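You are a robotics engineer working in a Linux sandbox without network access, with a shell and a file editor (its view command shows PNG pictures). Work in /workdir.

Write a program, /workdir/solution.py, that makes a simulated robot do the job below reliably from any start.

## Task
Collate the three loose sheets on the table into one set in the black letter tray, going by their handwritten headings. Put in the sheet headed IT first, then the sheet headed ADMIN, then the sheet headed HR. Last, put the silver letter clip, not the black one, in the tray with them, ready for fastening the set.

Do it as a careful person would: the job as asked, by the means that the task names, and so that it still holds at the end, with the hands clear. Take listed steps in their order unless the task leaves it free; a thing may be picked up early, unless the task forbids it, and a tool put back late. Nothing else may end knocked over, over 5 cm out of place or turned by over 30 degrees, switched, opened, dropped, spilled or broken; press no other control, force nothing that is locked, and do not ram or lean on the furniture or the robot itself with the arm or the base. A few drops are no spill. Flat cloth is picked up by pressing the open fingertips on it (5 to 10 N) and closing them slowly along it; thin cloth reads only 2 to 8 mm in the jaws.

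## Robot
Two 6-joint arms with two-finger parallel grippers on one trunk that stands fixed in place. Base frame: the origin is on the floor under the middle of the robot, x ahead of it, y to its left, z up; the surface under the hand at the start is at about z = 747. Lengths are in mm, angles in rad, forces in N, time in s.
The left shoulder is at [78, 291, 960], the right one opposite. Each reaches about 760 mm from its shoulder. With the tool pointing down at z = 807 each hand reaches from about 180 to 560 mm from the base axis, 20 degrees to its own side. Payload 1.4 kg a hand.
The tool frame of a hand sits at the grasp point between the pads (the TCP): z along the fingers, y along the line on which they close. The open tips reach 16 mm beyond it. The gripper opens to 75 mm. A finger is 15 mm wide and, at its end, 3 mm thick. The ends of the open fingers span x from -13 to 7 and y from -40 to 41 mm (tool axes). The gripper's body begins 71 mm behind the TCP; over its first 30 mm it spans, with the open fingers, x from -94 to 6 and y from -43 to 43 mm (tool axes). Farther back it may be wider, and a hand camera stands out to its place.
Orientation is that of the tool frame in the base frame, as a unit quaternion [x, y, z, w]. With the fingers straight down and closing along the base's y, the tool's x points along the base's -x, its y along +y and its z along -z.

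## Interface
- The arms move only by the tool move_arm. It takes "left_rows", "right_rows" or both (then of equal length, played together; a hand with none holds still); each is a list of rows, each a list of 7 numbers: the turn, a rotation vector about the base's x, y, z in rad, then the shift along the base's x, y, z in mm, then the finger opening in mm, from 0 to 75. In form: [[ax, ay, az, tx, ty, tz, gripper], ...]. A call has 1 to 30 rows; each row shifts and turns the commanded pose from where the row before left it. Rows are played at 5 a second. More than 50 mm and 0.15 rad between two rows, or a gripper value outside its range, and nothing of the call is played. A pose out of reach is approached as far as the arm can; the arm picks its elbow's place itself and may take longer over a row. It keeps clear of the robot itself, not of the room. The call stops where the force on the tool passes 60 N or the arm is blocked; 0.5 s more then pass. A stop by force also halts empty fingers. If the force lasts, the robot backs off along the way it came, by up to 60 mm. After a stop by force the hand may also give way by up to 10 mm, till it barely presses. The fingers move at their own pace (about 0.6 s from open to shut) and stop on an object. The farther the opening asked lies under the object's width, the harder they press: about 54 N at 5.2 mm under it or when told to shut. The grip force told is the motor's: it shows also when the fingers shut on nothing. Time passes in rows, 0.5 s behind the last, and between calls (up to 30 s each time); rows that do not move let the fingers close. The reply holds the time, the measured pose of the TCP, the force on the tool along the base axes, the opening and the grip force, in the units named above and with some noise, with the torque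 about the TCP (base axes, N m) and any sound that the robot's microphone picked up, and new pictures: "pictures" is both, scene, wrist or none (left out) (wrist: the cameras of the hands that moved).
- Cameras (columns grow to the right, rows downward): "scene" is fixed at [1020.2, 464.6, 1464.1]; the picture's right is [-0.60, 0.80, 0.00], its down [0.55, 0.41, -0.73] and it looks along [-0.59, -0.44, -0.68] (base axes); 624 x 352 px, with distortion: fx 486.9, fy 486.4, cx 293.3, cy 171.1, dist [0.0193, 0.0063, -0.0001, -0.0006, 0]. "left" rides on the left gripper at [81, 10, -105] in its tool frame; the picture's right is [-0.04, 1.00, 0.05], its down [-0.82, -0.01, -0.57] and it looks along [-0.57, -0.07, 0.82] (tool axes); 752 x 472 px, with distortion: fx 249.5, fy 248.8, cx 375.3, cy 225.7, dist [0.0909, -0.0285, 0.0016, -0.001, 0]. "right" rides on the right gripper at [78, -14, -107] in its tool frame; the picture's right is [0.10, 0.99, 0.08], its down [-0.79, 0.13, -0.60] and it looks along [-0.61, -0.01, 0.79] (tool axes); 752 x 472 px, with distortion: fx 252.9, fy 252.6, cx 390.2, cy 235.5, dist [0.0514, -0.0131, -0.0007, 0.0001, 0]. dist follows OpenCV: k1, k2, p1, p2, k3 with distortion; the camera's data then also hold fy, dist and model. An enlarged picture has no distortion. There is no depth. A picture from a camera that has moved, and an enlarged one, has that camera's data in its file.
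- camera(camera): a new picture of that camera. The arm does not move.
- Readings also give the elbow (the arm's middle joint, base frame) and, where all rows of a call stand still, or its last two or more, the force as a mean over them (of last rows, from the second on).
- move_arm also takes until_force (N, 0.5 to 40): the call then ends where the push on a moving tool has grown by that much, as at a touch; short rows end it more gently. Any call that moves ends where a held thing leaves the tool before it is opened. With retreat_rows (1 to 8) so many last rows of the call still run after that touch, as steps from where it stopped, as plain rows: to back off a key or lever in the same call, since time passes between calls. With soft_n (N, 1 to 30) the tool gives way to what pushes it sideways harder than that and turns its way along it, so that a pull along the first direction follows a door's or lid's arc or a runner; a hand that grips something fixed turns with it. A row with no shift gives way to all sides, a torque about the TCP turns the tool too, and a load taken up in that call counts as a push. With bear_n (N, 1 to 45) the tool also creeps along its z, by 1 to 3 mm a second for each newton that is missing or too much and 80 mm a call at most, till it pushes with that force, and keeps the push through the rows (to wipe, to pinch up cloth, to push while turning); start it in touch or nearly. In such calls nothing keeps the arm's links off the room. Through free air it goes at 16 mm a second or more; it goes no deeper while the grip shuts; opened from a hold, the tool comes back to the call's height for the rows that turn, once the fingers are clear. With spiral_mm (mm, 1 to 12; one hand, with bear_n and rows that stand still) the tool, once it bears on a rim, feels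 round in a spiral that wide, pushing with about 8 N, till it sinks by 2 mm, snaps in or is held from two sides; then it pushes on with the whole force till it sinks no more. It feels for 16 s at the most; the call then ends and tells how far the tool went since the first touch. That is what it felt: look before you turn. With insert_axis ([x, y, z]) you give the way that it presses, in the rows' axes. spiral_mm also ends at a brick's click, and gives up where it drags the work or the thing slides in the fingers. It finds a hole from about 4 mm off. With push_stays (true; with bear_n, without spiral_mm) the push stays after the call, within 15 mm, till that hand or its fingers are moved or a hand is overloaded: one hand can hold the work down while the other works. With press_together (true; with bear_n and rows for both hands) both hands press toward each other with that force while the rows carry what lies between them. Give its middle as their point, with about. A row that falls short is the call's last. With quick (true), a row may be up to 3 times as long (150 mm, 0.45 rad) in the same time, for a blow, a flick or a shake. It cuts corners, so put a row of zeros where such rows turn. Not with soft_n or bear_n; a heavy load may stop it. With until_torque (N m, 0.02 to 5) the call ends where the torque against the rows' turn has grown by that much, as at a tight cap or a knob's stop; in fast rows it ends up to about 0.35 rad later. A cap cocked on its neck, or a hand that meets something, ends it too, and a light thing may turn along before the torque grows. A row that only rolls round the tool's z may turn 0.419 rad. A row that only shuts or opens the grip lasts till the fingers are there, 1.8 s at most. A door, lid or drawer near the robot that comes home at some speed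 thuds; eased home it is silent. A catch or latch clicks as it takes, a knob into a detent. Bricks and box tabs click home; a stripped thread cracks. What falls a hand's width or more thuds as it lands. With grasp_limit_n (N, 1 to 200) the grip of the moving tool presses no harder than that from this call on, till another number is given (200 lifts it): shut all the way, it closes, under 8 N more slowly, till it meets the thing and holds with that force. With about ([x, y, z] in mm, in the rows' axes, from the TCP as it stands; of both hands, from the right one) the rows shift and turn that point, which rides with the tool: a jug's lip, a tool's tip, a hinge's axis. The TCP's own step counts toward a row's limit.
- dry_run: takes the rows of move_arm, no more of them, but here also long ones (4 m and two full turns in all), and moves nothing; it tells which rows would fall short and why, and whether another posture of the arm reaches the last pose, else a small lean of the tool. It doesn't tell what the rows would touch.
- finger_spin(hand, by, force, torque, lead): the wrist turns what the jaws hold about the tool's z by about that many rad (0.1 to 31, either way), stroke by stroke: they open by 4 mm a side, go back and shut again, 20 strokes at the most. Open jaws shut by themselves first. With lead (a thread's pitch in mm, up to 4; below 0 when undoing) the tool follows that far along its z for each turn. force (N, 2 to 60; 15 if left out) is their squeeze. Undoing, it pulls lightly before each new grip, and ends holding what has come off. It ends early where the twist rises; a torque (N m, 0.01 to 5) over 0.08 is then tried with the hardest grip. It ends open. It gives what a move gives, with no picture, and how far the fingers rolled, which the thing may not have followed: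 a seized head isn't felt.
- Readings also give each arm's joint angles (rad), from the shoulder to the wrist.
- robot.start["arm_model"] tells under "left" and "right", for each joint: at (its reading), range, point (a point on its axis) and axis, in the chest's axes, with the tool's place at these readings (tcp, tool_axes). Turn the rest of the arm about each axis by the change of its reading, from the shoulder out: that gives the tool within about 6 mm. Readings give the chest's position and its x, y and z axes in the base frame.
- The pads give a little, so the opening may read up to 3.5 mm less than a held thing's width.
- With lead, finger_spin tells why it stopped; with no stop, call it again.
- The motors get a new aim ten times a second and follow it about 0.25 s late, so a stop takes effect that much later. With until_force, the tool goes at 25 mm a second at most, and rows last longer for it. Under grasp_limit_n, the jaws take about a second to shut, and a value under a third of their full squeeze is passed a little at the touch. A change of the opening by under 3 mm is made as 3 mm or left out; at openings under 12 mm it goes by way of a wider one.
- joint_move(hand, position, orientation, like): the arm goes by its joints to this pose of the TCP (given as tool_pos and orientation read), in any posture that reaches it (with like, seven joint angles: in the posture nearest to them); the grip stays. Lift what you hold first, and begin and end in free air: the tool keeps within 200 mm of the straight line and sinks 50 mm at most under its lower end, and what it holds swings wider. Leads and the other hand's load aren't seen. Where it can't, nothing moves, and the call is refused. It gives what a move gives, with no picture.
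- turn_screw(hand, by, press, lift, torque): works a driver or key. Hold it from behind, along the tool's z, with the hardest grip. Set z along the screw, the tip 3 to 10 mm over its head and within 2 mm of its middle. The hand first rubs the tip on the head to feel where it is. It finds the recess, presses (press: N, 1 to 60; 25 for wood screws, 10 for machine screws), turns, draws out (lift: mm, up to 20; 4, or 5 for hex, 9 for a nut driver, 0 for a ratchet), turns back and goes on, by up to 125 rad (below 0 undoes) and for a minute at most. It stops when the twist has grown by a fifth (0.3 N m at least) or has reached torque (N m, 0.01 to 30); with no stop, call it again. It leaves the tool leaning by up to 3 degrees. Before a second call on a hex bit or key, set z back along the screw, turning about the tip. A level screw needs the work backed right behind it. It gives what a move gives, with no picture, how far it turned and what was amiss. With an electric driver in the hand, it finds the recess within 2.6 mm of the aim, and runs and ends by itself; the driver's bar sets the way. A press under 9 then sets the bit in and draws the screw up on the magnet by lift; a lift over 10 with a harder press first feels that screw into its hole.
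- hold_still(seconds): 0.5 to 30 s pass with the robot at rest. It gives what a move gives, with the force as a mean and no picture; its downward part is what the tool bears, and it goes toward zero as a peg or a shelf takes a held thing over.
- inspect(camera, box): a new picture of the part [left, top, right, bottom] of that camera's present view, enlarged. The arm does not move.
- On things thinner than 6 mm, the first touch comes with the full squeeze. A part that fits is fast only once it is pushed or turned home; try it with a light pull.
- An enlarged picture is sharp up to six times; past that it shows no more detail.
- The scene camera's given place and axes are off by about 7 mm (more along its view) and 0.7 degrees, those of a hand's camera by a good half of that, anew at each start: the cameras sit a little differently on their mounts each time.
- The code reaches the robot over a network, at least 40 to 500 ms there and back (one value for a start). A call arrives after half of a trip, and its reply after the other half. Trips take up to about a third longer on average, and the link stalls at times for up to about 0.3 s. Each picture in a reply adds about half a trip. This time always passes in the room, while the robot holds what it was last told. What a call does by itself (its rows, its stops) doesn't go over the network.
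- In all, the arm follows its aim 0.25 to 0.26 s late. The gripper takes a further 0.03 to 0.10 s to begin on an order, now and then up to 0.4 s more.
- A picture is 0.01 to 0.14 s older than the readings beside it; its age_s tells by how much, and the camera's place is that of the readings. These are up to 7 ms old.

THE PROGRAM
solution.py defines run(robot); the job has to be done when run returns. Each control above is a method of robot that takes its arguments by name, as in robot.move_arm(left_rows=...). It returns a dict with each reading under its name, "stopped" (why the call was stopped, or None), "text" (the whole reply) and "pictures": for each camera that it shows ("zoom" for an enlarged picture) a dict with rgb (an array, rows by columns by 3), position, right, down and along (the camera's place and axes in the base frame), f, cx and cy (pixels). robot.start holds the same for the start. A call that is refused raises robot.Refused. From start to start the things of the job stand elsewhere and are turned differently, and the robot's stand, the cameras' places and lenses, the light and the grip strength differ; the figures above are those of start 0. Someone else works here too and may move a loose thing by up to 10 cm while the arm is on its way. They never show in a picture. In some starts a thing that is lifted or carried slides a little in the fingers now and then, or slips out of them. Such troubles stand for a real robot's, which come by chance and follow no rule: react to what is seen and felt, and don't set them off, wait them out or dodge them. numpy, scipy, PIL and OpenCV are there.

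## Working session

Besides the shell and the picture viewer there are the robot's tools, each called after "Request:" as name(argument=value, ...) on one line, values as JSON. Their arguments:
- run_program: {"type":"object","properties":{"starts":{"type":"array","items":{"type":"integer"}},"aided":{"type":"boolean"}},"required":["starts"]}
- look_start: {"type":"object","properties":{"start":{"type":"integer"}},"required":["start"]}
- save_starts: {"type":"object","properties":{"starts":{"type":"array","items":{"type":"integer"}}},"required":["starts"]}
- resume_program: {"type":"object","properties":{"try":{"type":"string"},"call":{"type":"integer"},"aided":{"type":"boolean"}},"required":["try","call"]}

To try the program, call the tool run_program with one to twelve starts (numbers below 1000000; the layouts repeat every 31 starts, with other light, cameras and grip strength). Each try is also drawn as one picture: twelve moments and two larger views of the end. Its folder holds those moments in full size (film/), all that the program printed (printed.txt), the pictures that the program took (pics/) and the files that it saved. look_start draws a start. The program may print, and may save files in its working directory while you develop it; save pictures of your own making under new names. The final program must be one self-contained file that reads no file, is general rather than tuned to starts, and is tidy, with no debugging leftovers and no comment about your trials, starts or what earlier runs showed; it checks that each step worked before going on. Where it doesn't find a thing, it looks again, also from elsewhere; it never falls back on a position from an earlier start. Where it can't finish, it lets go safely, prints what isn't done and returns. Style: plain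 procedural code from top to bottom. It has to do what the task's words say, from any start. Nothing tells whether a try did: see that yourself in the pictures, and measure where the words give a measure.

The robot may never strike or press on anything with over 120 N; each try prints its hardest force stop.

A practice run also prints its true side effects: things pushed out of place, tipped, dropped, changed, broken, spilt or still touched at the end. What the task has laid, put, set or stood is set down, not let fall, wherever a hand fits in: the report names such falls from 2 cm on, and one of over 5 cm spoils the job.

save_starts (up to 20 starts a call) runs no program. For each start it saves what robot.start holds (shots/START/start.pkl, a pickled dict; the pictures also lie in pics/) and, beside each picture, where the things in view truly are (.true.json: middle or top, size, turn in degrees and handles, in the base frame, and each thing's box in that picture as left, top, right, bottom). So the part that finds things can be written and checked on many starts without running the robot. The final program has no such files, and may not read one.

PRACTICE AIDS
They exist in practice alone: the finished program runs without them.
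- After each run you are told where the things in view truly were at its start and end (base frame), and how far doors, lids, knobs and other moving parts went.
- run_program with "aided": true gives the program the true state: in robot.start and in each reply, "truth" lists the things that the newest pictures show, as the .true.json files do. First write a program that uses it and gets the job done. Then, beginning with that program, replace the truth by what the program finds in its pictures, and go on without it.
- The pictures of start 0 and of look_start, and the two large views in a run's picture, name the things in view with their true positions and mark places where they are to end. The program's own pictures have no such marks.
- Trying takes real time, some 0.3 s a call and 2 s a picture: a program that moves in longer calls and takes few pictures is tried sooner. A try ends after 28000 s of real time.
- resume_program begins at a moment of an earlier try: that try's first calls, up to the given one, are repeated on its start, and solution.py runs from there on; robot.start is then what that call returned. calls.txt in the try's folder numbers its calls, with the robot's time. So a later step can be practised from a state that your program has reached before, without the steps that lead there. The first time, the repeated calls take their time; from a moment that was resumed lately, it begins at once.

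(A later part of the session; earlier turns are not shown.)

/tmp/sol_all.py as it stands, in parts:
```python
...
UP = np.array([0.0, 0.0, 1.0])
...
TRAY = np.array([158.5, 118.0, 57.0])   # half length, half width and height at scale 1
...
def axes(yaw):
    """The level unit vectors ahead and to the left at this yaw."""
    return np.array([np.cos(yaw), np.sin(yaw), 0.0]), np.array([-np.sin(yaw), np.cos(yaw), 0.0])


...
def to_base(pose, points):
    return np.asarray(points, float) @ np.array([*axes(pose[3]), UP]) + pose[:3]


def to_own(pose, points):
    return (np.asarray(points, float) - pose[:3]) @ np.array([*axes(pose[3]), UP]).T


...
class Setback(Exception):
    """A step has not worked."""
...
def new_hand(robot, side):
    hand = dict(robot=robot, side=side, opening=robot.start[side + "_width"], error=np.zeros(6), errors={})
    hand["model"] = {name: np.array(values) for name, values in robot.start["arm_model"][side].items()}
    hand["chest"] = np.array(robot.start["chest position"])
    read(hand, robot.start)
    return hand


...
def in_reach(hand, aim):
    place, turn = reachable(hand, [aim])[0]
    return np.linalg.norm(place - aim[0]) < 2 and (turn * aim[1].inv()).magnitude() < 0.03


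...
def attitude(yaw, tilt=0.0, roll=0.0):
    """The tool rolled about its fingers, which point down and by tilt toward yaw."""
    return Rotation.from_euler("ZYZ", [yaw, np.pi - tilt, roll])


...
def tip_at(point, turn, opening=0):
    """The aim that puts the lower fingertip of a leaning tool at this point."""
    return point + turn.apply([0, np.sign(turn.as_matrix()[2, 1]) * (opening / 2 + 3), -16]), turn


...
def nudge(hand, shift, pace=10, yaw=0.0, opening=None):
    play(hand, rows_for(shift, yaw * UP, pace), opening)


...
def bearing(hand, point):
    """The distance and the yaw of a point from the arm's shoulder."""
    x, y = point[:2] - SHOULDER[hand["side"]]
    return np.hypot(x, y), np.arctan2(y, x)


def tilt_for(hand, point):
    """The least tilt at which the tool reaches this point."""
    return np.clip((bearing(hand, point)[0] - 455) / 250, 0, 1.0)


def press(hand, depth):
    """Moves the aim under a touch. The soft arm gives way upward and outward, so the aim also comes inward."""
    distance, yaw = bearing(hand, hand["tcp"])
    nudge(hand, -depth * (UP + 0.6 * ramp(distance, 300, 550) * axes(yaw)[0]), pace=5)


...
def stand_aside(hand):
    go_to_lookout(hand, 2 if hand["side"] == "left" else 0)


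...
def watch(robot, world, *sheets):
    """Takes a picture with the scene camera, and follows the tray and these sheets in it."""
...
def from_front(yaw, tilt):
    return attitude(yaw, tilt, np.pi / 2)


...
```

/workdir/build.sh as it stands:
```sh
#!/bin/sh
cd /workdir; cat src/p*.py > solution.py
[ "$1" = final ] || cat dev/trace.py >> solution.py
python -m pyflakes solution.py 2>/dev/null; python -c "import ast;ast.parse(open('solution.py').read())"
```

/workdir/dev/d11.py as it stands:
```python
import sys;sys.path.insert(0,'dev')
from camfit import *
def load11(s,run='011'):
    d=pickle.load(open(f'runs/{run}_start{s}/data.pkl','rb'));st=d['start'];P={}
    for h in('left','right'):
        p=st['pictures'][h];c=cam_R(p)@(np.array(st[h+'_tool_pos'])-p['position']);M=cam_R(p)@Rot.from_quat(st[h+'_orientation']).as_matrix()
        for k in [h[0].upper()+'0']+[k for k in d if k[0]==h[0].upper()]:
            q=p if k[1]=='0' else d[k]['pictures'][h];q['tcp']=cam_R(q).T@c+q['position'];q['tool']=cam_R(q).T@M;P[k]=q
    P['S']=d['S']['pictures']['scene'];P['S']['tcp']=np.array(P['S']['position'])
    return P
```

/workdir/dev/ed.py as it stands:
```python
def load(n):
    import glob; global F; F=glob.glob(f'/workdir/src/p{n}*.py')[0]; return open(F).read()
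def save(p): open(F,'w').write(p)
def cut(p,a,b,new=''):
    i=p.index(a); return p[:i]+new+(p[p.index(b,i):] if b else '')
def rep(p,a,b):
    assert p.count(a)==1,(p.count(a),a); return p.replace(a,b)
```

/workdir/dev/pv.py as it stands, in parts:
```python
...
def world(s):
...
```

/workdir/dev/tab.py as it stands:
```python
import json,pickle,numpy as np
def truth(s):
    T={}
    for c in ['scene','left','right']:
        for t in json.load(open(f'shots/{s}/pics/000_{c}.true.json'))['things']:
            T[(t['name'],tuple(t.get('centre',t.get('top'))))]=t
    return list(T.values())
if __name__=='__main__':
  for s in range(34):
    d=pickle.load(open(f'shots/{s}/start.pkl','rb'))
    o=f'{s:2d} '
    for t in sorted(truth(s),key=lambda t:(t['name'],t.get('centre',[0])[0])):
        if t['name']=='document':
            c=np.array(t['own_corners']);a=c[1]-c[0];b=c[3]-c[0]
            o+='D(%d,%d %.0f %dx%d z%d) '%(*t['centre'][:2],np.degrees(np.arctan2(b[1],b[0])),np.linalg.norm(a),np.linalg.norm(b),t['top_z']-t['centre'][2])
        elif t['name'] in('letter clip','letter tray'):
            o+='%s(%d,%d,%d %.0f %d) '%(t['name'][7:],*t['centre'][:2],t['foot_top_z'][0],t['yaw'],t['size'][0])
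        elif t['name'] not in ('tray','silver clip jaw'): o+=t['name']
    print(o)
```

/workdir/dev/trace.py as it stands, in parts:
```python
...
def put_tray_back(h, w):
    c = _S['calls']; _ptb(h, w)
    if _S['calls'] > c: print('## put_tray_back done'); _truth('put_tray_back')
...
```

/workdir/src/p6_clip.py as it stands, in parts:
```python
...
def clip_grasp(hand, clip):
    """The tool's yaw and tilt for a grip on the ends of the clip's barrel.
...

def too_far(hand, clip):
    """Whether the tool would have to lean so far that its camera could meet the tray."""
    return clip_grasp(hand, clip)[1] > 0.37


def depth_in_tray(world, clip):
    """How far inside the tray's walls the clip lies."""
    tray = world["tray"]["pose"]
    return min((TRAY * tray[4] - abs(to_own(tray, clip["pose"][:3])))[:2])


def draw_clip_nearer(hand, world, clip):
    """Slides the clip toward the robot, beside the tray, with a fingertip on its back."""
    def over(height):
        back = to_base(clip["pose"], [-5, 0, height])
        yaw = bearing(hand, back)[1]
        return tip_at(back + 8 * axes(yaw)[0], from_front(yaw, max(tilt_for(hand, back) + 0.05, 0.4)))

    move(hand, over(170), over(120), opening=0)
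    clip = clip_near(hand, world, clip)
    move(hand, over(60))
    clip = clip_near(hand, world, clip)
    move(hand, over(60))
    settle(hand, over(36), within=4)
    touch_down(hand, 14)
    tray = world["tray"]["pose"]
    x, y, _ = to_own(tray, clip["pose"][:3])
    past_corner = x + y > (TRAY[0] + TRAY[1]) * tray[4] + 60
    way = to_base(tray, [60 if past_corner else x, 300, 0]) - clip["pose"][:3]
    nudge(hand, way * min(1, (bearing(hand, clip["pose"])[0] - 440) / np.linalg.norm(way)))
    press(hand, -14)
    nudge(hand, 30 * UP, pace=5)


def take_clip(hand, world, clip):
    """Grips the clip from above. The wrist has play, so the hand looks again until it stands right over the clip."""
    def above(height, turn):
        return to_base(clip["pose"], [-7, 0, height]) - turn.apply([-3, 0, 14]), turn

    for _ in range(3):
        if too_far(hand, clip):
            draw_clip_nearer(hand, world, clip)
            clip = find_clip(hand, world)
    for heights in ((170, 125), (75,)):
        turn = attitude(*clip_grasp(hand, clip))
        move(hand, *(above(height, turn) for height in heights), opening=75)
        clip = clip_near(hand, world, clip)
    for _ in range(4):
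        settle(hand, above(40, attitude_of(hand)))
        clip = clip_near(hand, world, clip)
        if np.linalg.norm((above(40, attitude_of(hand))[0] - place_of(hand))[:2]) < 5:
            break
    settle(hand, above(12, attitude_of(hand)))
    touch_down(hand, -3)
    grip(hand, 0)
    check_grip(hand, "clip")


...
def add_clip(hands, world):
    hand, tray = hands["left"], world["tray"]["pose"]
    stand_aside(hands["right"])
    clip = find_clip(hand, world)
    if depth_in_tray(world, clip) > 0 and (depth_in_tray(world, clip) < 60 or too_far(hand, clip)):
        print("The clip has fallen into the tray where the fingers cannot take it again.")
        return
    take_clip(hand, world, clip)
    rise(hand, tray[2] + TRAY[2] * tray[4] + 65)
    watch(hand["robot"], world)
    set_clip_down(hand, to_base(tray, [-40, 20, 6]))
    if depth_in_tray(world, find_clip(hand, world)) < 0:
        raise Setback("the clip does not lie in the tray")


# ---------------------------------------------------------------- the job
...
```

View /workdir/runs/031_start112/film.png

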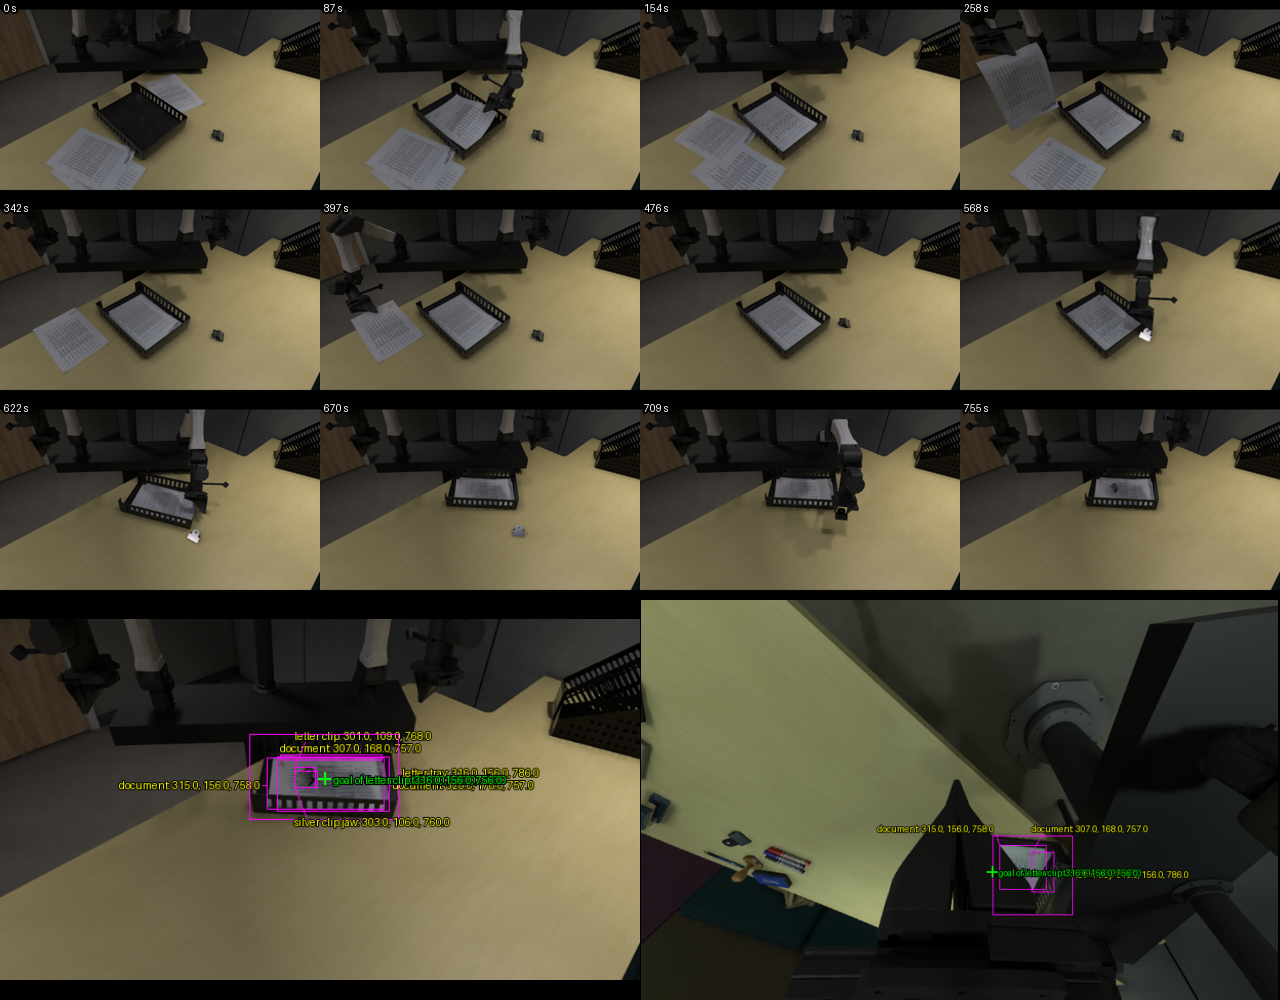

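```bash
cd /workdir; sed -n '241,340p' runs/031_start112/log.txt | grep -v TRUE | sed 's/[a-z_]*\/take_clip\///; s/draw_clip_nearer/draw/' | cut -c1-150; cat runs/031_start112/printed.txt | tail; ls runs/031_start112 | grep -v view
```

```text
## clips find_clip v63 clip(629,370,757 -101.3) fit0.45 shine0.59 hand [50,-293,255]
   252 draw/move l [306,-1,-133] -> [634.  376.9 901.4] F [3,-1,2] w 0.0  
## clips clip_near v64 clip(634,372,757 -108.1) fit0.70 shine0.65 hand [-4,9,134]
   254 draw/move l [2,2,-70] -> [635.2 377.8 831. ] F [-3,-1,1] w 0.0  
## clips clip_near v65 clip(633,373,757 -107.2) fit0.69 shine0.54 hand [-4,10,63]
   256 draw/move l [0,2,0] -> [635.2 379.9 829.6] F [-1,-1,2] w 0.0  
   257 draw/settle/move l [0,0,-23] -> [635.4 379.5 808.8] F [-1,0,2] w 0.0  
   258 draw/touch_down/nudge l [0,0,-3] -> [635.8 379.5 805.9] F [0,0,2] w 0.0  
   259 draw/touch_down/nudge l [0,0,-3] -> [636.1 379.5 802.9] F [-1,0,2] w 0.0  
   260 draw/touch_down/nudge l [0,0,-3] -> [636.  378.9 800.4] F [-4,0,2] w 0.0  
   261 draw/touch_down/nudge l [0,0,-3] -> [636.7 379.  796.5] F [-4,-1,2] w 0.0  
   262 draw/touch_down/nudge l [0,0,-3] -> [636.9 379.4 793.6] F [1,0,2] w 0.0  
   263 draw/touch_down/nudge l [0,0,-3] -> [636.3 379.3 789.4] F [-5,0,3] w 0.0  
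   264 draw/touch_down/nudge l [0,0,-3] -> [636.4 378.6 787. ] F [-5,0,3] w 0.0  
   265 draw/touch_down/nudge l [0,0,-3] -> [637.1 378.9 785.8] F [0,-1,3] w 0.0  
   266 draw/touch_down/nudge l [0,0,-3] -> [638.2 379.4 785.3] F [-2,-1,3] w 0.0  
   267 draw/touch_down/nudge l [0,0,-3] -> [639.3 379.5 785.1] F [-2,0,4] w 0.0  
   268 draw/touch_down/nudge l [0,0,0] -> [639.3 379.5 785.1] F [-2,0,2] w 0.0  
   269 e_clip/draw/touch_down/press/nudge l [-4,-1,-7] -> [642.1 380.1 783.8] F [1,0,3] w 0.0  
   270 draw/nudge l [-135,-31,0] -> [503.8 352.  767. ] F [6,0,-2] w 0.0  
   271 draw/press/nudge l [5,1,14] -> [494.7 351.7 770.7] F [0,0,-2] w 0.0  
   272 draw/nudge l [0,0,30] -> [495.7 351.4 801.5] F [0,0,-3] w 0.0  
## 272 draw done cpu 89
   274 find_clip/go_to_lookout/rise/move l [0,0,127] -> [496.3 351.8 926.4] F [-4,0,-4] w 0.0  
   275 find_clip/go_to_lookout/move l [-168,30,92] -> [ 332.  381. 1023.] F [5,0,0] w 0.0  
## 277 find_clip l v66 v67 (-0.7 -0.4 -0.0|2 -3 1) 92/57 70/0
## clips find_clip v69 clip(555,327,757 -94.8) fit0.57 shine0.33 hand [-34,-220,254]
   278 move l [222,-47,-128] -> [552.8 334.8 903.9] F [-10,0,-1] w 75.0  
## clips clip_near v70 clip(566,321,757 -96.1) fit0.60 shine0.69 hand [-13,-12,134]
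   280 move l [12,-9,-60] -> [565.1 323.5 844.1] F [-7,1,1] w 75.0  
## clips clip_near v71 clip(566,319,757 -98.4) fit0.60 shine0.59 hand [-7,1,75]
   282 settle/move l [-1,0,-35] -> [567.2 324.6 813. ] F [3,0,2] w 75.0  
   283 settle/nudge l [-2,-1,-3] -> [563.3 323.9 805.5] F [3,0,1] w 75.0  
   284 settle/nudge l [0,0,1] -> [563.2 323.6 805.5] F [-2,-1,0] w 75.0  
   285 settle/nudge l [0,0,1] -> [563.  323.8 805.5] F [-2,0,0] w 75.0  
   286 settle/nudge l [0,0,1] -> [563.2 323.6 806.9] F [-6,-1,-1] w 75.0  
   287 settle/nudge l [0,0,1] -> [563.3 323.2 808.2] F [-4,0,-2] w 75.0  
## clips clip_near v72 clip(564,318,757 -101.2) fit0.62 shine0.60 hand [-8,0,39]
   289 settle/move l [-1,-1,-27] -> [567.8 323.  790.3] F [4,1,2] w 75.0  
   290 settle/nudge l [-4,0,-6] -> [560.4 322.3 775.6] F [8,1,1] w 75.0  
   291 settle/nudge l [1,0,2] -> [559.6 322.1 775.4] F [-4,0,-1] w 75.0  
   292 settle/nudge l [1,0,2] -> [562.2 322.6 779.6] F [-4,0,0] w 75.0  
   293 touch_down/nudge l [0,0,-3] -> [563.1 322.4 779.9] F [-7,-1,0] w 75.0  
   294 touch_down/nudge l [0,0,-3] -> [565.1 322.9 779.3] F [1,0,2] w 75.0  
   295 touch_down/nudge l [0,0,-3] -> [564.5 322.7 776.6] F [-7,0,3] w 75.0  
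   296 touch_down/nudge l [0,0,-3] -> [564.9 322.8 774.2] F [-2,0,2] w 75.0  
   297 touch_down/nudge l [0,0,-3] -> [565.7 322.9 770.1] F [-2,0,2] w 75.0  
   298 touch_down/nudge l [0,0,-3] -> [565.4 322.8 767.8] F [-5,0,3] w 75.0  
   299 touch_down/nudge l [0,0,-3] -> [565.5 322.9 767.7] F [-3,0,4] w 75.0  
   300 touch_down/nudge l [0,0,-3] -> [565.5 322.8 767.6] F [-3,0,5] w 75.0  
   301 touch_down/nudge l [0,0,-3] -> [565.5 323.  767.5] F [1,0,5] w 75.0  
   302 touch_down/nudge l [0,0,10] -> [565.7 323.6 768.3] F [6,0,2] w 75.0  
   303 touch_down/press/nudge l [0,0,0] -> [565.6 323.1 768. ] F [0,0,2] w 75.0  
   304 grip l [0,0,0] -> [565.8 323.4 768.1] F [-7,-1,2] w 48.7  
## 304 take_clip done cpu 106
   306 add_clip/rise/move l [0,0,117] -> [562.9 324.5 874.4] F [-7,0,-2] w 0.0 stopped in row 5 (left hand): the held thing left the tool; the command
Setback: the left arm was stopped: stopped in row 5 (left hand): the held thing left the tool; the commanded pose is now the measured one
   307 let_go/nudge l [-2,-12,59] -> [559.4 320.9 905.8] F [10,0,2] w 0.0  SHORT left hand out of reach, approached as far as the arm can: row 5 (row 
   308 let_go/stand_aside/go_to_lookout/rise/move l [0,0,23] -> [558.9 322.  924.7] F [6,0,0] w 0.0  
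   309 let_go/stand_aside/go_to_lookout/move l [-231,61,94] -> [ 332.7  380.  1022.5] F [-2,-2,-2] w 0.0  
   310 let_go/stand_aside/go_to_lookout/move r [0,1,-1] -> [ 367.4 -376.8 1031.1] F [0,-1,2] w 0.0  
   311 add_clip/stand_aside/go_to_lookout/move r [0,0,0] -> [ 367.2 -377.2 1030.9] F [-2,1,0] w 0.0  
   312 add_clip/find_clip/go_to_lookout/move l [-4,3,-3] -> [ 326.2  383.6 1017. ] F [5,1,2] w 0.0  
## 314 find_clip l v73 v74 (-0.7 -0.6 -0.1|1 -2 1) 97/56 70/0
   315 add_clip/find_clip/go_to_lookout/move l [63,-31,-18] -> [ 387.3  351.5 1002.8] F [-2,0,0] w 0.0  
## 317 find_clip l v77 v78 (-1.4 -0.8 0.2|-2 -8 -1) 97/62 70/16
## clips find_clip v80 clip(611,246,757 142.3) fit0.52 shine0.64 hand [235,62,231]
   318 draw/move l [232,-101,-109] -> [620.5 249.  901. ] F [1,-1,2] w 0.0  
## clips clip_near v81 clip(621,229,757 144.4) fit0.51 shine0.47 hand [2,-9,131]
   320 draw/move l [9,-15,-68] -> [630.2 237.4 834.8] F [6,-2,1] w 0.0  
## clips clip_near v82 clip(612,242,757 131.5) fit0.47 shine0.56 hand [-27,-7,65]
   322 draw/move l [-10,8,-1] -> [619.2 242.  827.1] F [3,0,0] w 0.0  
   323 draw/settle/move l [1,4,-18] -> [622.8 246.7 816.5] F [2,-1,2] w 0.0  
   324 draw/settle/nudge l [-2,-1,-5] -> [624.3 245.8 814. ] F [2,-1,2] w 0.0  
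   325 draw/settle/nudge l [-3,0,-3] -> [626.6 245.2 813.3] F [6,-1,2] w 0.0  
   326 draw/settle/nudge l [-5,0,-3] -> [627.  245.5 813.4] F [10,-1,2] w 0.0  
   327 draw/settle/nudge l [-5,0,-3] -> [626.4 244.2 813.6] F [10,-1,3] w 0.0  
   328 draw/settle/nudge l [-4,1,-3] -> [624.6 244.9 813.3] F [5,-2,2] w 0.0  
   329 draw/settle/nudge l [-3,0,-3] -> [624.3 244.7 813.5] F [7,-1,4] w 0.0  
   330 draw/touch_down/nudge l [0,0,-3] -> [624.3 244.8 812.9] F [4,-1,6] w 0.0  
   331 draw/touch_down/nudge l [0,0,-3] -> [624.5 245.  812.9] F [4,0,6] w 0.0  
   332 draw/touch_down/nudge l [0,0,-3] -> [624.4 244.7 812.8] F [4,0,6] w 0.0  
   333 draw/touch_down/nudge l [0,0,-3] -> [624.9 245.  812.5] F [2,0,6] w 0.0  
   334 draw/touch_down/nudge l [0,0,-3] -> [624.9 244.7 812.3] F [-2,1,7] w 0.0  
   335 draw/touch_down/nudge l [0,0,-3] -> [625.5 245.1 812. ] F [-1,0,8] w 0.0  
   336 draw/touch_down/nudge l [0,0,-3] -> [627.1 245.1 811.3] F [-2,1,9] w 0.0  
   337 draw/touch_down/nudge l [0,0,-3] -> [629.  244.8 811. ] F [0,1,8] w 0.0  
   338 draw/touch_down/nudge l [0,0,0] -> [629.  244.8 811.1] F [-1,0,9] w 0.0  
   339 e_clip/draw/touch_down/press/nudge l [-4,0,-7] -> [632.5 244.7 810.7] F [0,0,9] w 0.0  
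   340 draw/nudge l [-72,90,0] -> [572.5 328.6 809. ] F [4,-2,8] w 0.0  
   341 draw/press/nudge l [7,0,14] -> [568.4 331.3 808.4] F [-1,0,6] w 0.0  
   342 draw/nudge l [0,0,30] -> [541.6 335.4 807.4] F [4,0,0] w 0.0  
## 342 draw done cpu 120
   344 find_clip/go_to_lookout/rise/move l [0,0,124] -> [527.7 337.2 915.8] F [-2,-1,-3] w 0.0  
   345 find_clip/go_to_lookout/move l [-196,51,105] -> [ 332.3  388.7 1025.3] F [2,0,-1] w 0.0  
## MOVED v83 tray(478,103,757 53.3 s1.128) by [7,72] -0.05>0.81
## 347 find_clip l v84 v85 (-0.8 -0.7 -0.1|0 -2 0) 80/51 70/0
calls.txt
film
film.png
log.txt
pics
printed.txt
solution.py
```

```bash
cd /workdir; cat dev/sv.py dev/ed.py dev/rep.py dev/sol.py; grep -c "held thing left" runs/*/log.txt | grep -v ":0"; grep -c "clip is not in" runs/*/log.txt | grep -v ":0"
```

```text
import sys;sys.path.insert(0,'/workdir/dev')
from pv import *
import sol as V
def lv(run,n):
    d=pickle.load(open(f'/workdir/runs/{run}/view{int(n):03d}.pkl','rb'));return V.make_view(d['picture'],d['tcp'],d['error']),d
if __name__=='__main__':
    cols,W=int(sys.argv[1]),int(sys.argv[2]);ims=[];L=[]
    for a in sys.argv[3:]:
        if 'start' in a: run=a;continue
        v,d=lv(run,a.rstrip('n'));im=draw(V,v,[] if a[-1]=='n' or d['tag']=='clip' else d['things']);s=W/max(im.shape[1],im.shape[0]*1.59)
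        ims.append(cv2.resize(im,None,fx=s,fy=s,interpolation=cv2.INTER_AREA));L.append(f"{run} v{a} {d['tag']}")
    cv2.imwrite('/workdir/v/a.png',mont(ims,cols,L))
def load(n):
    import glob; global F; F=glob.glob(f'/workdir/src/p{n}*.py')[0]; return open(F).read()
def save(p): open(F,'w').write(p)
def cut(p,a,b,new=''):
    i=p.index(a); return p[:i]+new+(p[p.index(b,i):] if b else '')
def rep(p,a,b):
    assert p.count(a)==1,(p.count(a),a); return p.replace(a,b)
import sys,glob,re,numpy as np,ast
for f in sorted(glob.glob(f'/workdir/runs/{sys.argv[1]}_*/log.txt'),key=lambda f:int(re.search(r'start(\d+)',f)[1])):
    o=[];k=0;sb=[];last=None;st=0
    for l in open(f):
        w=l.split()
        if l.startswith('## TRUE'):
            S=[np.array(ast.literal_eval(x[:x.rindex(']')+1])) for x in w[5:] if x.startswith('[[')];last=S
            if w[2]=='stroke': st+=1
            if w[2]=='file_sheet' and len(S)==3:
                c=S[k];b=c[3]-c[0]+c[2]-c[1];o.append('%4d %3d %3d° z%-2d'%(*c.mean(0)[:2],round(np.degrees(np.arctan2(b[1],b[0]))),c[:3,2].max())+(' s%d'%st if k else ''));k+=1;st=0
            if w[2] in('draw_clip_nearer','put_tray_back'): sb.append(w[2][:4])
        elif 'etback' in l or 'Not done' in l or 'Error' in l: sb.append(l.strip().replace('Setback: ','')[:70])
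    print(f.split('/')[-2][9:].ljust(3),*o,'end z%d'%max(c[:,2].max() for c in last) if last else '',*sb,sep='|')
import glob
open('/tmp/sol_all.py','w').write(''.join(open(f).read() for f in sorted(glob.glob('/workdir/src/p*.py'))))
exec(compile(open('/tmp/sol_all.py').read(),'/tmp/sol_all.py','exec'))
runs/006_start3/log.txt:1
runs/027_start28/log.txt:2
runs/028_start66/log.txt:2
runs/031_start112/log.txt:2
runs/021_start19/log.txt:2
runs/030_start66/log.txt:1
runs/030_start74/log.txt:1
```

```bash
cd /workdir; grep -n "" runs/031_start112/calls.txt | sed -n '300,325p' | cut -c1-170; grep -h "take_clip/grip" runs/03*/log.txt | awk '{print $NF}' | tr '\n' ' '
```

```text
300:300 515.8 s move_arm
301:301 516.7 s move_arm
302:302 517.6 s move_arm
303:303 518.5 s move_arm
304:304 520.1 s move_arm
305:305 520.3 s camera
306:306 522.6 s move_arm
307:307 524.4 s move_arm
308:308 525.4 s move_arm
309:309 528.2 s move_arm
310:310 529.1 s move_arm
311:311 530.1 s move_arm
312:312 531.0 s move_arm
313:313 531.2 s camera
314:314 531.6 s camera
315:315 539.1 s move_arm
316:316 539.2 s camera
317:317 539.6 s camera
318:318 546.1 s move_arm
319:319 546.3 s camera
320:320 551.4 s move_arm
321:321 551.6 s camera
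322:322 555.1 s move_arm
323:323 556.2 s move_arm
324:324 557.2 s move_arm
325:325 558.1 s move_arm
0.0 49.1 49.1 0.0 49.0 49.0 49.1 49.1 48.8 49.3 49.0 49.1 48.9 48.6 49.2 48.7 46.8 49.2 49.1 49.6 47.2 
```

```bash
cd /workdir; python dev/sv.py 3 520 031_start112 70n 71n 72n 81n 82n 105n; cat dev/lib0.py | head -40
```

```text
import numpy as np, time
from scipy.spatial.transform import Rotation as Rot
np.set_printoptions(precision=1,suppress=True,linewidth=200)
TRAYS=[(503,83),(482,61),(496,59),(509,59),(485,109),(486,99),(504,124),(506,110),(507,54),(494,106),(531,8),(480,110),(464,99),(504,134),(501,84),(509,122),(491,141),(506,125),(512,80),(524,28),(470,118),(482,164),(515,84),(507,113),(454,86),(516,66),(487,135),(484,138),(485,125),(491,36),(493,112)]
def frame(yaw,tilt=0,roll=0):
    return (Rot.from_rotvec([0,0,yaw])*Rot.from_rotvec([0,-tilt,0])*Rot.from_quat([0,1,0,0])*Rot.from_rotvec([0,0,roll]))
def thing(r,n): return [t for t in r['truth'] if t['name']==n]
def layout(r):
    c=thing(r,'letter tray')[0]['centre'][:2]
    return int(np.argmin(np.linalg.norm(np.array(TRAYS)-c,axis=1)))
def docs(r): return sorted(thing(r,'document'),key=lambda t:t['centre'][0])
def pdoc(tag,t): print(tag,'c',t['centre'],'top',t['top_z'],'open',t['lies_open'],np.array(t['own_corners'],int).tolist())
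class Arm:
    def __init__(s,robot,h):
        s.robot=robot;s.h=h;r=robot.start;s.r=r
        s.p=np.array(r[h+'_tool_pos']);s.R=Rot.from_quat(r[h+'_orientation']);s.g=75 if r[h+'_finger_force']<10 else 0
    def show(s,tag,r):
        h=s.h;s.r=r
        print(h[0],tag,s.p.round().astype(int),'e',r[h+'_tool_pos']-s.p,'dr',np.degrees((Rot.from_quat(r[h+'_orientation'])*s.R.inv()).as_rotvec()),'F',np.round(r[h+'_force']).astype(int),'w',r[h+'_width'],r[h+'_finger_force'],(r['stopped'] or '')[:70])
    def pos(s): return np.array(s.r[s.h+'_tool_pos'])
    def rows(s,rows,tag='rows',**kw):
        r=s.robot.move_arm(**{s.h+'_rows':[[float(x) for x in q] for q in rows]},**kw)
        for q in rows: s.p=s.p+q[3:6];s.R=Rot.from_rotvec(q[:3])*s.R
        s.g=rows[-1][6]
        if r['stopped'] or 'bear_n' in kw: s.p[2]=r[s.h+'_tool_pos'][2]
        s.show(tag,r);return r
    def go(s,p,R=None,g=None,step=30,tag='go',**kw):
        R=s.R if R is None else R;g=s.g if g is None else g
        d=np.array(p)-s.p;w=(R*s.R.inv()).as_rotvec()
        n=int(max(1,np.ceil(np.linalg.norm(d)/step),np.ceil(np.linalg.norm(w)/.12)))
        return s.rows([[*(w/n),*(d/n),g]]*n,tag,**kw)
    def by(s,d,**kw): return s.go(s.p+d,**kw)
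    def grip(s,g,n=1,**kw): return s.rows([[0,0,0,0,0,0,x] for x in np.linspace(s.g,g,n+1)[1:]],'grip',**kw)
def zoom(robot,P,half=150):
    p=SC[0];q=(np.array(P)-p['position'])@np.array([p['right'],p['down'],p['along']]).T
    u,v=p['f']*q[0]/q[2]+p['cx'],p['f']*q[1]/q[2]+p['cy'];h=half*p['f']/q[2]
    return robot.inspect(camera='scene',box=[int(max(0,u-h)),int(max(0,v-h*.56)),int(min(624,u+h)),int(min(352,v+h*.56))])
SC=[];Z=np.array([0,0,1.])
def setup(robot):
    import sys;sys.stdout=open('log.txt','w',buffering=1)
```

View /workdir/v/a.png

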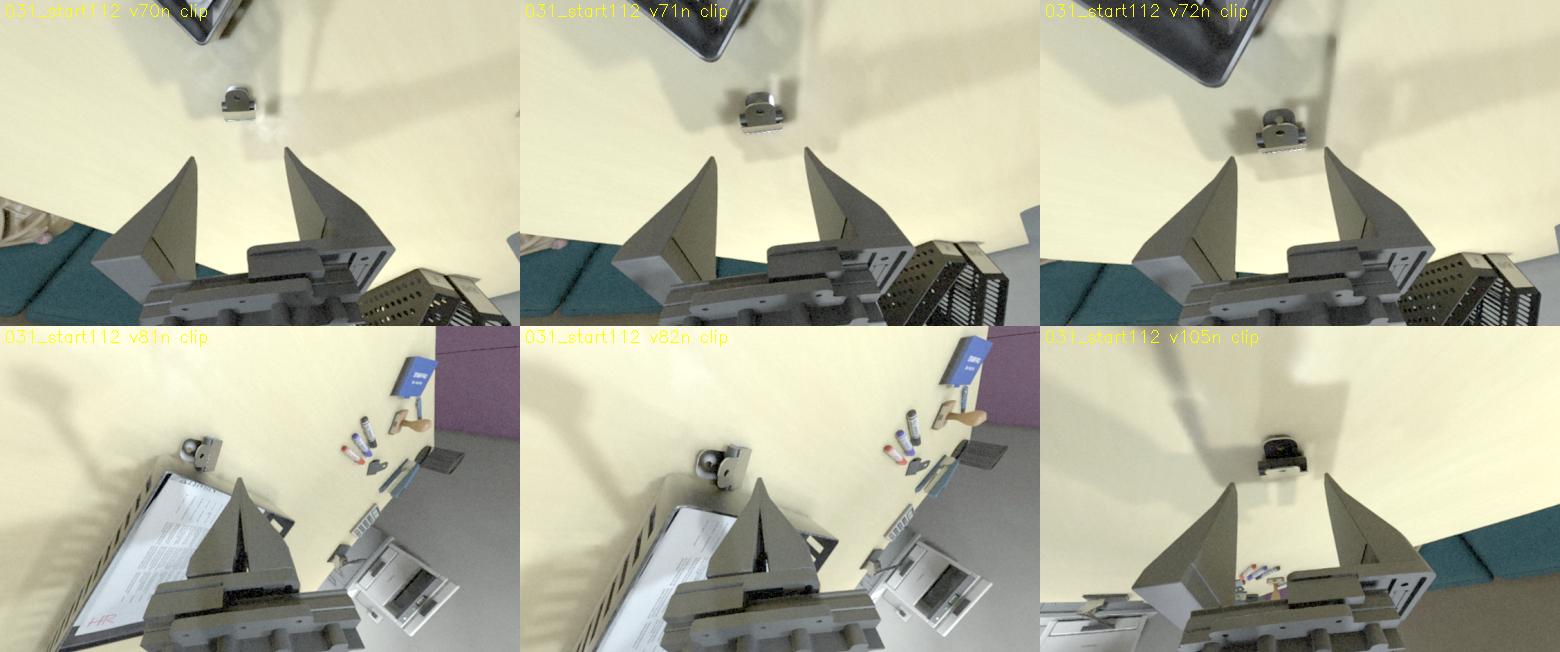

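```bash
cd /workdir
cat dev/pv.py | head -30; cat dev/t_level.py | head -30
```

```text
import sys;sys.path[:0]=['/workdir/dev','/workdir/src']
import pickle,json,time
from tab import truth
from d11 import load11
from geo import bright
from mont import mont
import numpy as np,cv2
np.set_printoptions(precision=1,suppress=True,linewidth=200)
def world(s):
    T=truth(s%31);t=[t for t in T if t['name']=='letter tray'][0];z=t['foot_top_z'][0];ty=np.radians(t['yaw']+90)
    tray=dict(kind='tray',pose=np.array([*t['centre'][:2],z,ty,t['size'][0]/236]))
    S=[]
    for d in sorted([t for t in T if t['name']=='document'],key=lambda t:t['centre'][0]):
        c=np.array(d['own_corners']);b=c[3]-c[0]+c[2]-c[1];S.append(dict(kind='sheet',pose=np.array([*c.mean(0)[:2],z,np.arctan2(b[1],b[0]),1])))
    table=dict(kind='table',pose=np.array([t['centre'][0]-278.6*np.cos(ty),t['centre'][1]-278.6*np.sin(ty),z,ty,1]))
    k=[t for t in T if t['name']=='letter clip' and t['centre'][0]<800][0]
    return tray,S,table,dict(kind='clip',pose=np.array([*k['centre'][:2],z,np.radians(k['yaw']),1]))
def draw(V,view,things):
    im=bright(view['picture'])
    for t in things:
        P,_,_,seen=V.outline(t['kind'],t['pose'][None],V.camera_of(view)[0],8);uv=V.project(view,P[0]);f=V.match_edges(view,t,3)[0]
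        for i in np.flatnonzero(seen[0]):
            if abs(uv[i]).max()<2000: cv2.circle(im,tuple(np.int32(uv[i]*4)),5,(0,160,0) if i in f else (0,0,255),-1,cv2.LINE_AA,2)
    return im
def err(e): return '(%.1f %.1f %.1f|%d %d %d)'%(*np.degrees(e[:3]),*np.round(e[3:]))
import sys;sys.path.insert(0,'/workdir/dev')
import sol as V,pickle,numpy as np,types
r=types.SimpleNamespace(start=pickle.load(open('/workdir/shots/0/start.pkl','rb')));h=V.new_hand(r,'left')
for d in range(420,621,20):
    o=[]
    for roll in (-1.5,-1.2,-.9,-.6,-.3,0,.3,.6,.9,1.2,1.5):
        p=np.r_[V.SHOULDER['left'],750+12]+d*V.axes(.2)[0]
        t=next((t for t in np.arange(0,.85,.05) if V.in_reach(h,(p-V.attitude(.2+roll,t).apply([-3,0,14]),V.attitude(.2+roll,t)))),9)
        o.append('%.2f'%t if t<9 else '  - ')
    print(d,'%.2f |'%V.tilt_for(h,p),*o)
for s in range(31):
    import json,glob
    T=json.load(open(glob.glob(f'/workdir/shots/{s}/**/*scene*.true.json',recursive=True)[0]));T=T if isinstance(T,list) else T.get('things',T)
    c=[d for d in T if d['name']=='letter clip' and d['centre'][0]<900][0];b=V.bearing(h,np.array(c['centre']))
    if b[0]>450: print((s,round(b[0]),round(float(V.wrap(np.radians(c['yaw']+90)-b[1],np.pi)),2)),end=' ')
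```

```bash
cd /workdir; export OMP_NUM_THREADS=1; cat > dev/t_draw.py <<'E'
import sys;sys.path.insert(0,'/workdir/dev')
from pv import *
import sol as V,types
from multiprocessing import Pool
r=types.SimpleNamespace(start=pickle.load(open('/workdir/shots/0/start.pkl','rb')));h=V.new_hand(r,'left')
def bulk(op):
    P=[(x,y,z) for x in np.linspace(-94,6,6) for y in np.linspace(-43,43,5) for z in (-71,-100)]
    P+=[(x,y,z) for x in (66,96) for y in (-8,28) for z in (-90,-120)]+[(40,10,-110)]
    for s in np.linspace(0,1,6):
        P+=[(x,sg*(op/2+3+15*s),16-87*s) for x in (7,-13-55*s) for sg in(-1,1)]
    return np.array(P,float)
B0,B75=bulk(0),bulk(75)
def clear(tray,aim,B): 
    p=V.to_own(tray,aim[0]+aim[1].apply(B));return (abs(p)-V.TRAY*tray[4]).max(1).min()
def one(s):
    T,S,tb,c0=world(s);tray=T['pose'];R=np.random.default_rng(s);out=[]
    for k in range(14):
        a=R.uniform(0,6.28);c=dict(pose=c0['pose'].copy());c['pose'][3]+=np.pi/2
        if k: c['pose'][:2]+=R.uniform(50,100)*np.array([np.cos(a),np.sin(a)])
        if V.depth_in_tray(dict(tray=T),c)>-32: continue
        far=V.too_far(h,c);res=[]
        if far:
            x,y,_=V.to_own(tray,c['pose'][:3]);past=x+y>(V.TRAY[0]+V.TRAY[1])*tray[4]+60
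            way=V.to_base(tray,[60 if past else x,300,0])-c['pose'][:3];d,yaw=V.bearing(h,c['pose']);way*=min(1,(d-440)/np.linalg.norm(way))
            for dy,roll,lo in ((0,1,.4),(0,-1,.4),(-.25,-1,.45),(-.45,-1,.55)):
                turn=V.attitude(yaw+dy,max(V.tilt_for(h,c['pose'])+.05,lo),roll*np.pi/2)
                aims=[V.tip_at(c['pose'][:3]+u*way+[0,0,15*(u==0)],turn) for u in np.linspace(0,1,8)]
                ok=all(V.in_reach(h,a) for a in (aims[0],aims[-1],V.tip_at(c['pose'][:3]+[0,0,120],turn),V.tip_at(c['pose'][:3]+25*V.axes(yaw)[0]+[0,0,20],turn)))
                res+=[min(clear(tray,a,B0) for a in aims),ok]
        else:
            turn=V.attitude(*V.clip_grasp(h,c));res=[clear(tray,(V.to_base(c['pose'],[-7,0,0])-turn.apply([-3,0,14]),turn),B75)]
        out.append((s,k,far,V.bearing(h,c['pose'])[0],V.to_own(tray,c['pose'][:3])[:2],res))
    return out
if __name__=='__main__':
    O=sum(Pool(6).map(one,range(31)),[])
    F=np.array([o[5] for o in O if o[2]],float);print(len(O),len(F),'hit',(F[:,::2]<5).sum(0),'unreach',(F[:,1::2]<1).sum(0))
    for o in O:
        if o[2] and (o[1]==0 or min(o[5][2::2])<5): print(o[0],o[1],round(o[3]),o[4].round(),np.array(o[5],float).round())
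    G=[o for o in O if not o[2]];print('grasp hits',[(o[0],o[1],o[4].round().tolist(),round(o[5][0])) for o in G if o[5][0]<5],len(G))
    print([ (round(o[3]),[int(x) for x in o[5][1::2]]) for o in O if o[2] and not all(o[5][1::2])][:30])
E
nproc; time python dev/t_draw.py
```

```text
1
419 66 hit [37  3  1  0] unreach [0 0 0 2]
15 0 525 [297. 199.] [17.  1. 24.  1. 36.  1. 49.  1.]
19 0 582 [308. 192.] [19.  1. 27.  1. 35.  1. 48.  1.]
19 1 635 [333. 133.] [-4.  1. -0.  1. 19.  1. 27.  1.]
19 5 661 [341. 101.] [-14.   1. -12.   1.   4.   1.  17.   0.]
19 10 624 [326. 142.] [-2.  1. -2.  1. 16.  1. 31.  1.]
grasp hits [(0, 12, [124.0, 165.0], -11), (4, 5, [172.0, 168.0], -3), (4, 7, [199.0, 35.0], -17), (4, 13, [204.0, 175.0], 5), (5, 7, [279.0, 129.0], 1), (6, 6, [188.0, 168.0], -9), (6, 8, [168.0, 175.0], -9), (10, 7, [141.0, 168.0], -11), (14, 9, [141.0, 172.0], -15), (16, 4, [191.0, 180.0], -5), (16, 5, [172.0, 181.0], -6), (18, 6, [119.0, 164.0], -8), (20, 0, [233.0, 129.0], 5), (20, 1, [207.0, 179.0], 0), (20, 2, [179.0, 175.0], -4), (22, 4, [193.0, 185.0], 1), (22, 8, [171.0, 175.0], -4), (22, 10, [222.0, 166.0], -8), (24, 3, [163.0, 160.0], -7)] 353
[(661, [1, 1, 1, 0]), (662, [1, 1, 1, 0])]
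real	0m19.963s
user	0m38.030s
sys	0m0.153s
```

```bash
cd /workdir; cat > solution.py <<'E'
import numpy as np, cv2
def run(robot):
    ims=[]
    def shot():
        z=robot.inspect(camera='left',box=[270,150,480,282])['pictures']['zoom']['rgb'];ims.append(cv2.resize(z,(420,264)))
    shot()
    for i in range(5):
        r=robot.move_arm(left_rows=[[0,0,0,0,0,23,0]]);print(r['left_tool_pos'],r['left_width'],r['left_finger_force'],r['stopped']);shot()
    cv2.imwrite('grip.png',np.vstack([np.hstack(ims[:3]),np.hstack(ims[3:])])[...,::-1])
E
```

```text
(no output)
```

Request:
resume_program(try="031_start112", call=304, aided=true)

```text
start 112: the program ran to its end; ended at 527 s after 11 calls; force stops 0; side effects: letter clip jaw is still touched; letter clip is still touched; picture: runs/032_start112/film.png
truly, at the start (base frame, mm): document middle [328.0, 214.0, 752.0], its own corners [[150.0, 250.0, 753.0], [235.0, 58.0, 754.0], [506.0, 178.0, 756.0], [421.0, 370.0, 758.0]], 100% lying open; tray top [524.0, 28.0, 756.0], turned -50.0 degrees; document middle [710.0, -160.0, 753.0], its own corners [[546.0, -237.0, 753.0], [728.0, -341.0, 752.0], [875.0, -83.0, 752.0], [693.0, 18.0, 767.0]], 100% lying open; document middle [774.0, -128.0, 752.0], its own corners [[602.0, -187.0, 752.0], [772.0, -309.0, 754.0], [946.0, -69.0, 755.0], [775.0, 54.0, 755.0]], 100% lying open; letter clip middle [637.0, 373.0, 759.0], turned 162.0 degrees; letter tray middle [524.0, 28.0, 786.0], turned -50.0 degrees
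truly, at the end (base frame, mm): document middle [524.0, 61.0, 757.0], its own corners [[342.0, 61.0, 757.0], [463.0, -110.0, 756.0], [706.0, 61.0, 756.0], [584.0, 232.0, 765.0]], 100% lying open; tray top [520.0, 43.0, 756.0], turned -51.0 degrees; document middle [540.0, 59.0, 757.0], its own corners [[359.0, 49.0, 757.0], [489.0, -116.0, 756.0], [722.0, 69.0, 756.0], [587.0, 222.0, 783.0]], 100% lying open; document middle [522.0, 47.0, 758.0], its own corners [[341.0, 33.0, 759.0], [475.0, -128.0, 758.0], [703.0, 62.0, 759.0], [569.0, 222.0, 767.0]], 100% lying open; letter clip middle [564.0, 329.0, 875.0], turned 174.0 degrees; silver clip jaw middle [565.0, 336.0, 880.0], turned to -0.0 degrees (shut 0.0, open 30.0); letter tray middle [520.0, 43.0, 786.0], turned -51.0 degrees
truly, parts that move: silver clip jaw turns from 0 (shut) to 30 (open) degrees: -0 at the start, -0 to -0 on the way, -0 at the end; punch lever turns from 0 (shut) to 30 (open) degrees: -0 at the start, -0 to -0 on the way, -0 at the end
[564.2, 322.9, 781.9] 48.7 52.1 None
[558.0, 322.9, 792.7] 48.7 52.1 None
[558.3, 323.9, 818.5] 48.7 51.7 None
[559.1, 323.2, 842.3] 48.7 51.9 None
[564.0, 323.8, 883.6] 48.7 52.0 None
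```

View /workdir/runs/032_start112/grip.png

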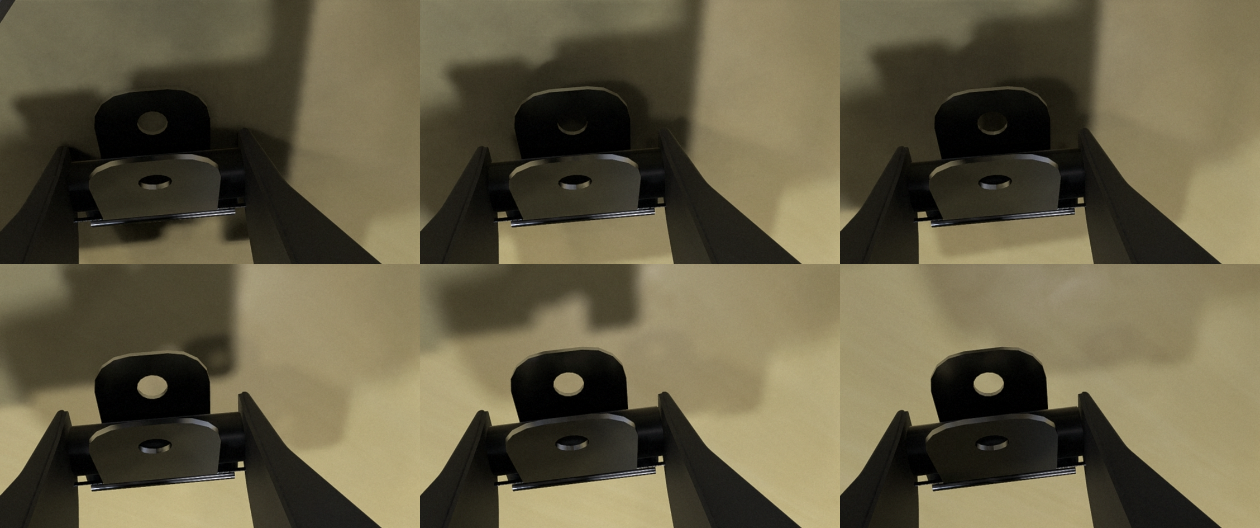

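```bash
cd /workdir; cat > /tmp/e.py <<'E'
import sys;sys.path.insert(0,'/workdir/dev')
from ed import *
p=load(6)
p=cut(p,'def too_far','def draw_clip_nearer','''def depth_in_tray(world, clip):
    """How far inside the tray's walls the clip lies."""
    tray = world["tray"]["pose"]
    return min((TRAY * tray[4] - abs(to_own(tray, clip["pose"][:3])))[:2])


def awkward(hand, world, clip):
    """Whether the camera of a tool that leans far, or the open fingers, could meet the tray."""
    return clip_grasp(hand, clip)[1] > 0.37 or abs(depth_in_tray(world, clip)) < 48


''')
p=rep(p,'''    """Slides the clip toward the robot, beside the tray, with a fingertip on its back."""
    def over(height):
        back = to_base(clip["pose"], [-5, 0, height])
        yaw = bearing(hand, back)[1]
        return tip_at(back + 8 * axes(yaw)[0], from_front(yaw, max(tilt_for(hand, back) + 0.05, 0.4)))
''','''    """Slides the clip to the free space left of the tray, with a fingertip on its back."""
    def over(height):
        """With the gripper's body on the side away from the tray."""
        back = to_base(clip["pose"], [-5, 0, height])
        yaw = bearing(hand, back)[1]
        return tip_at(back + 8 * axes(yaw)[0], attitude(yaw - 0.3, max(tilt_for(hand, back) + 0.05, 0.4), -np.pi / 2))
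''')
p=rep(p,'''min(1, (bearing(hand, clip["pose"])[0] - 440) / np.linalg.norm(way)))
    press(hand, -14)
    nudge(hand, 30 * UP, pace=5)
''','''min(1, max(90, bearing(hand, clip["pose"])[0] - 440) / np.linalg.norm(way)))
    press(hand, -14)
    nudge(hand, 30 * UP, pace=5)
    stand_aside(hand)
    watch(hand["robot"], world)
    put_tray_back(hand, world)
''')
p=rep(p,'        if too_far(hand, clip):','        if awkward(hand, world, clip):')
p=rep(p,'(depth_in_tray(world, clip) < 60 or too_far(hand, clip))','awkward(hand, world, clip)')
p=rep(p,'''        raise Setback("the clip does not lie in the tray")
''','''        raise Setback("the clip does not lie in the tray")
    put_tray_back(hand, world)
''')
save(p)
E
python /tmp/e.py; ./build.sh
```

```text
(no output)
```

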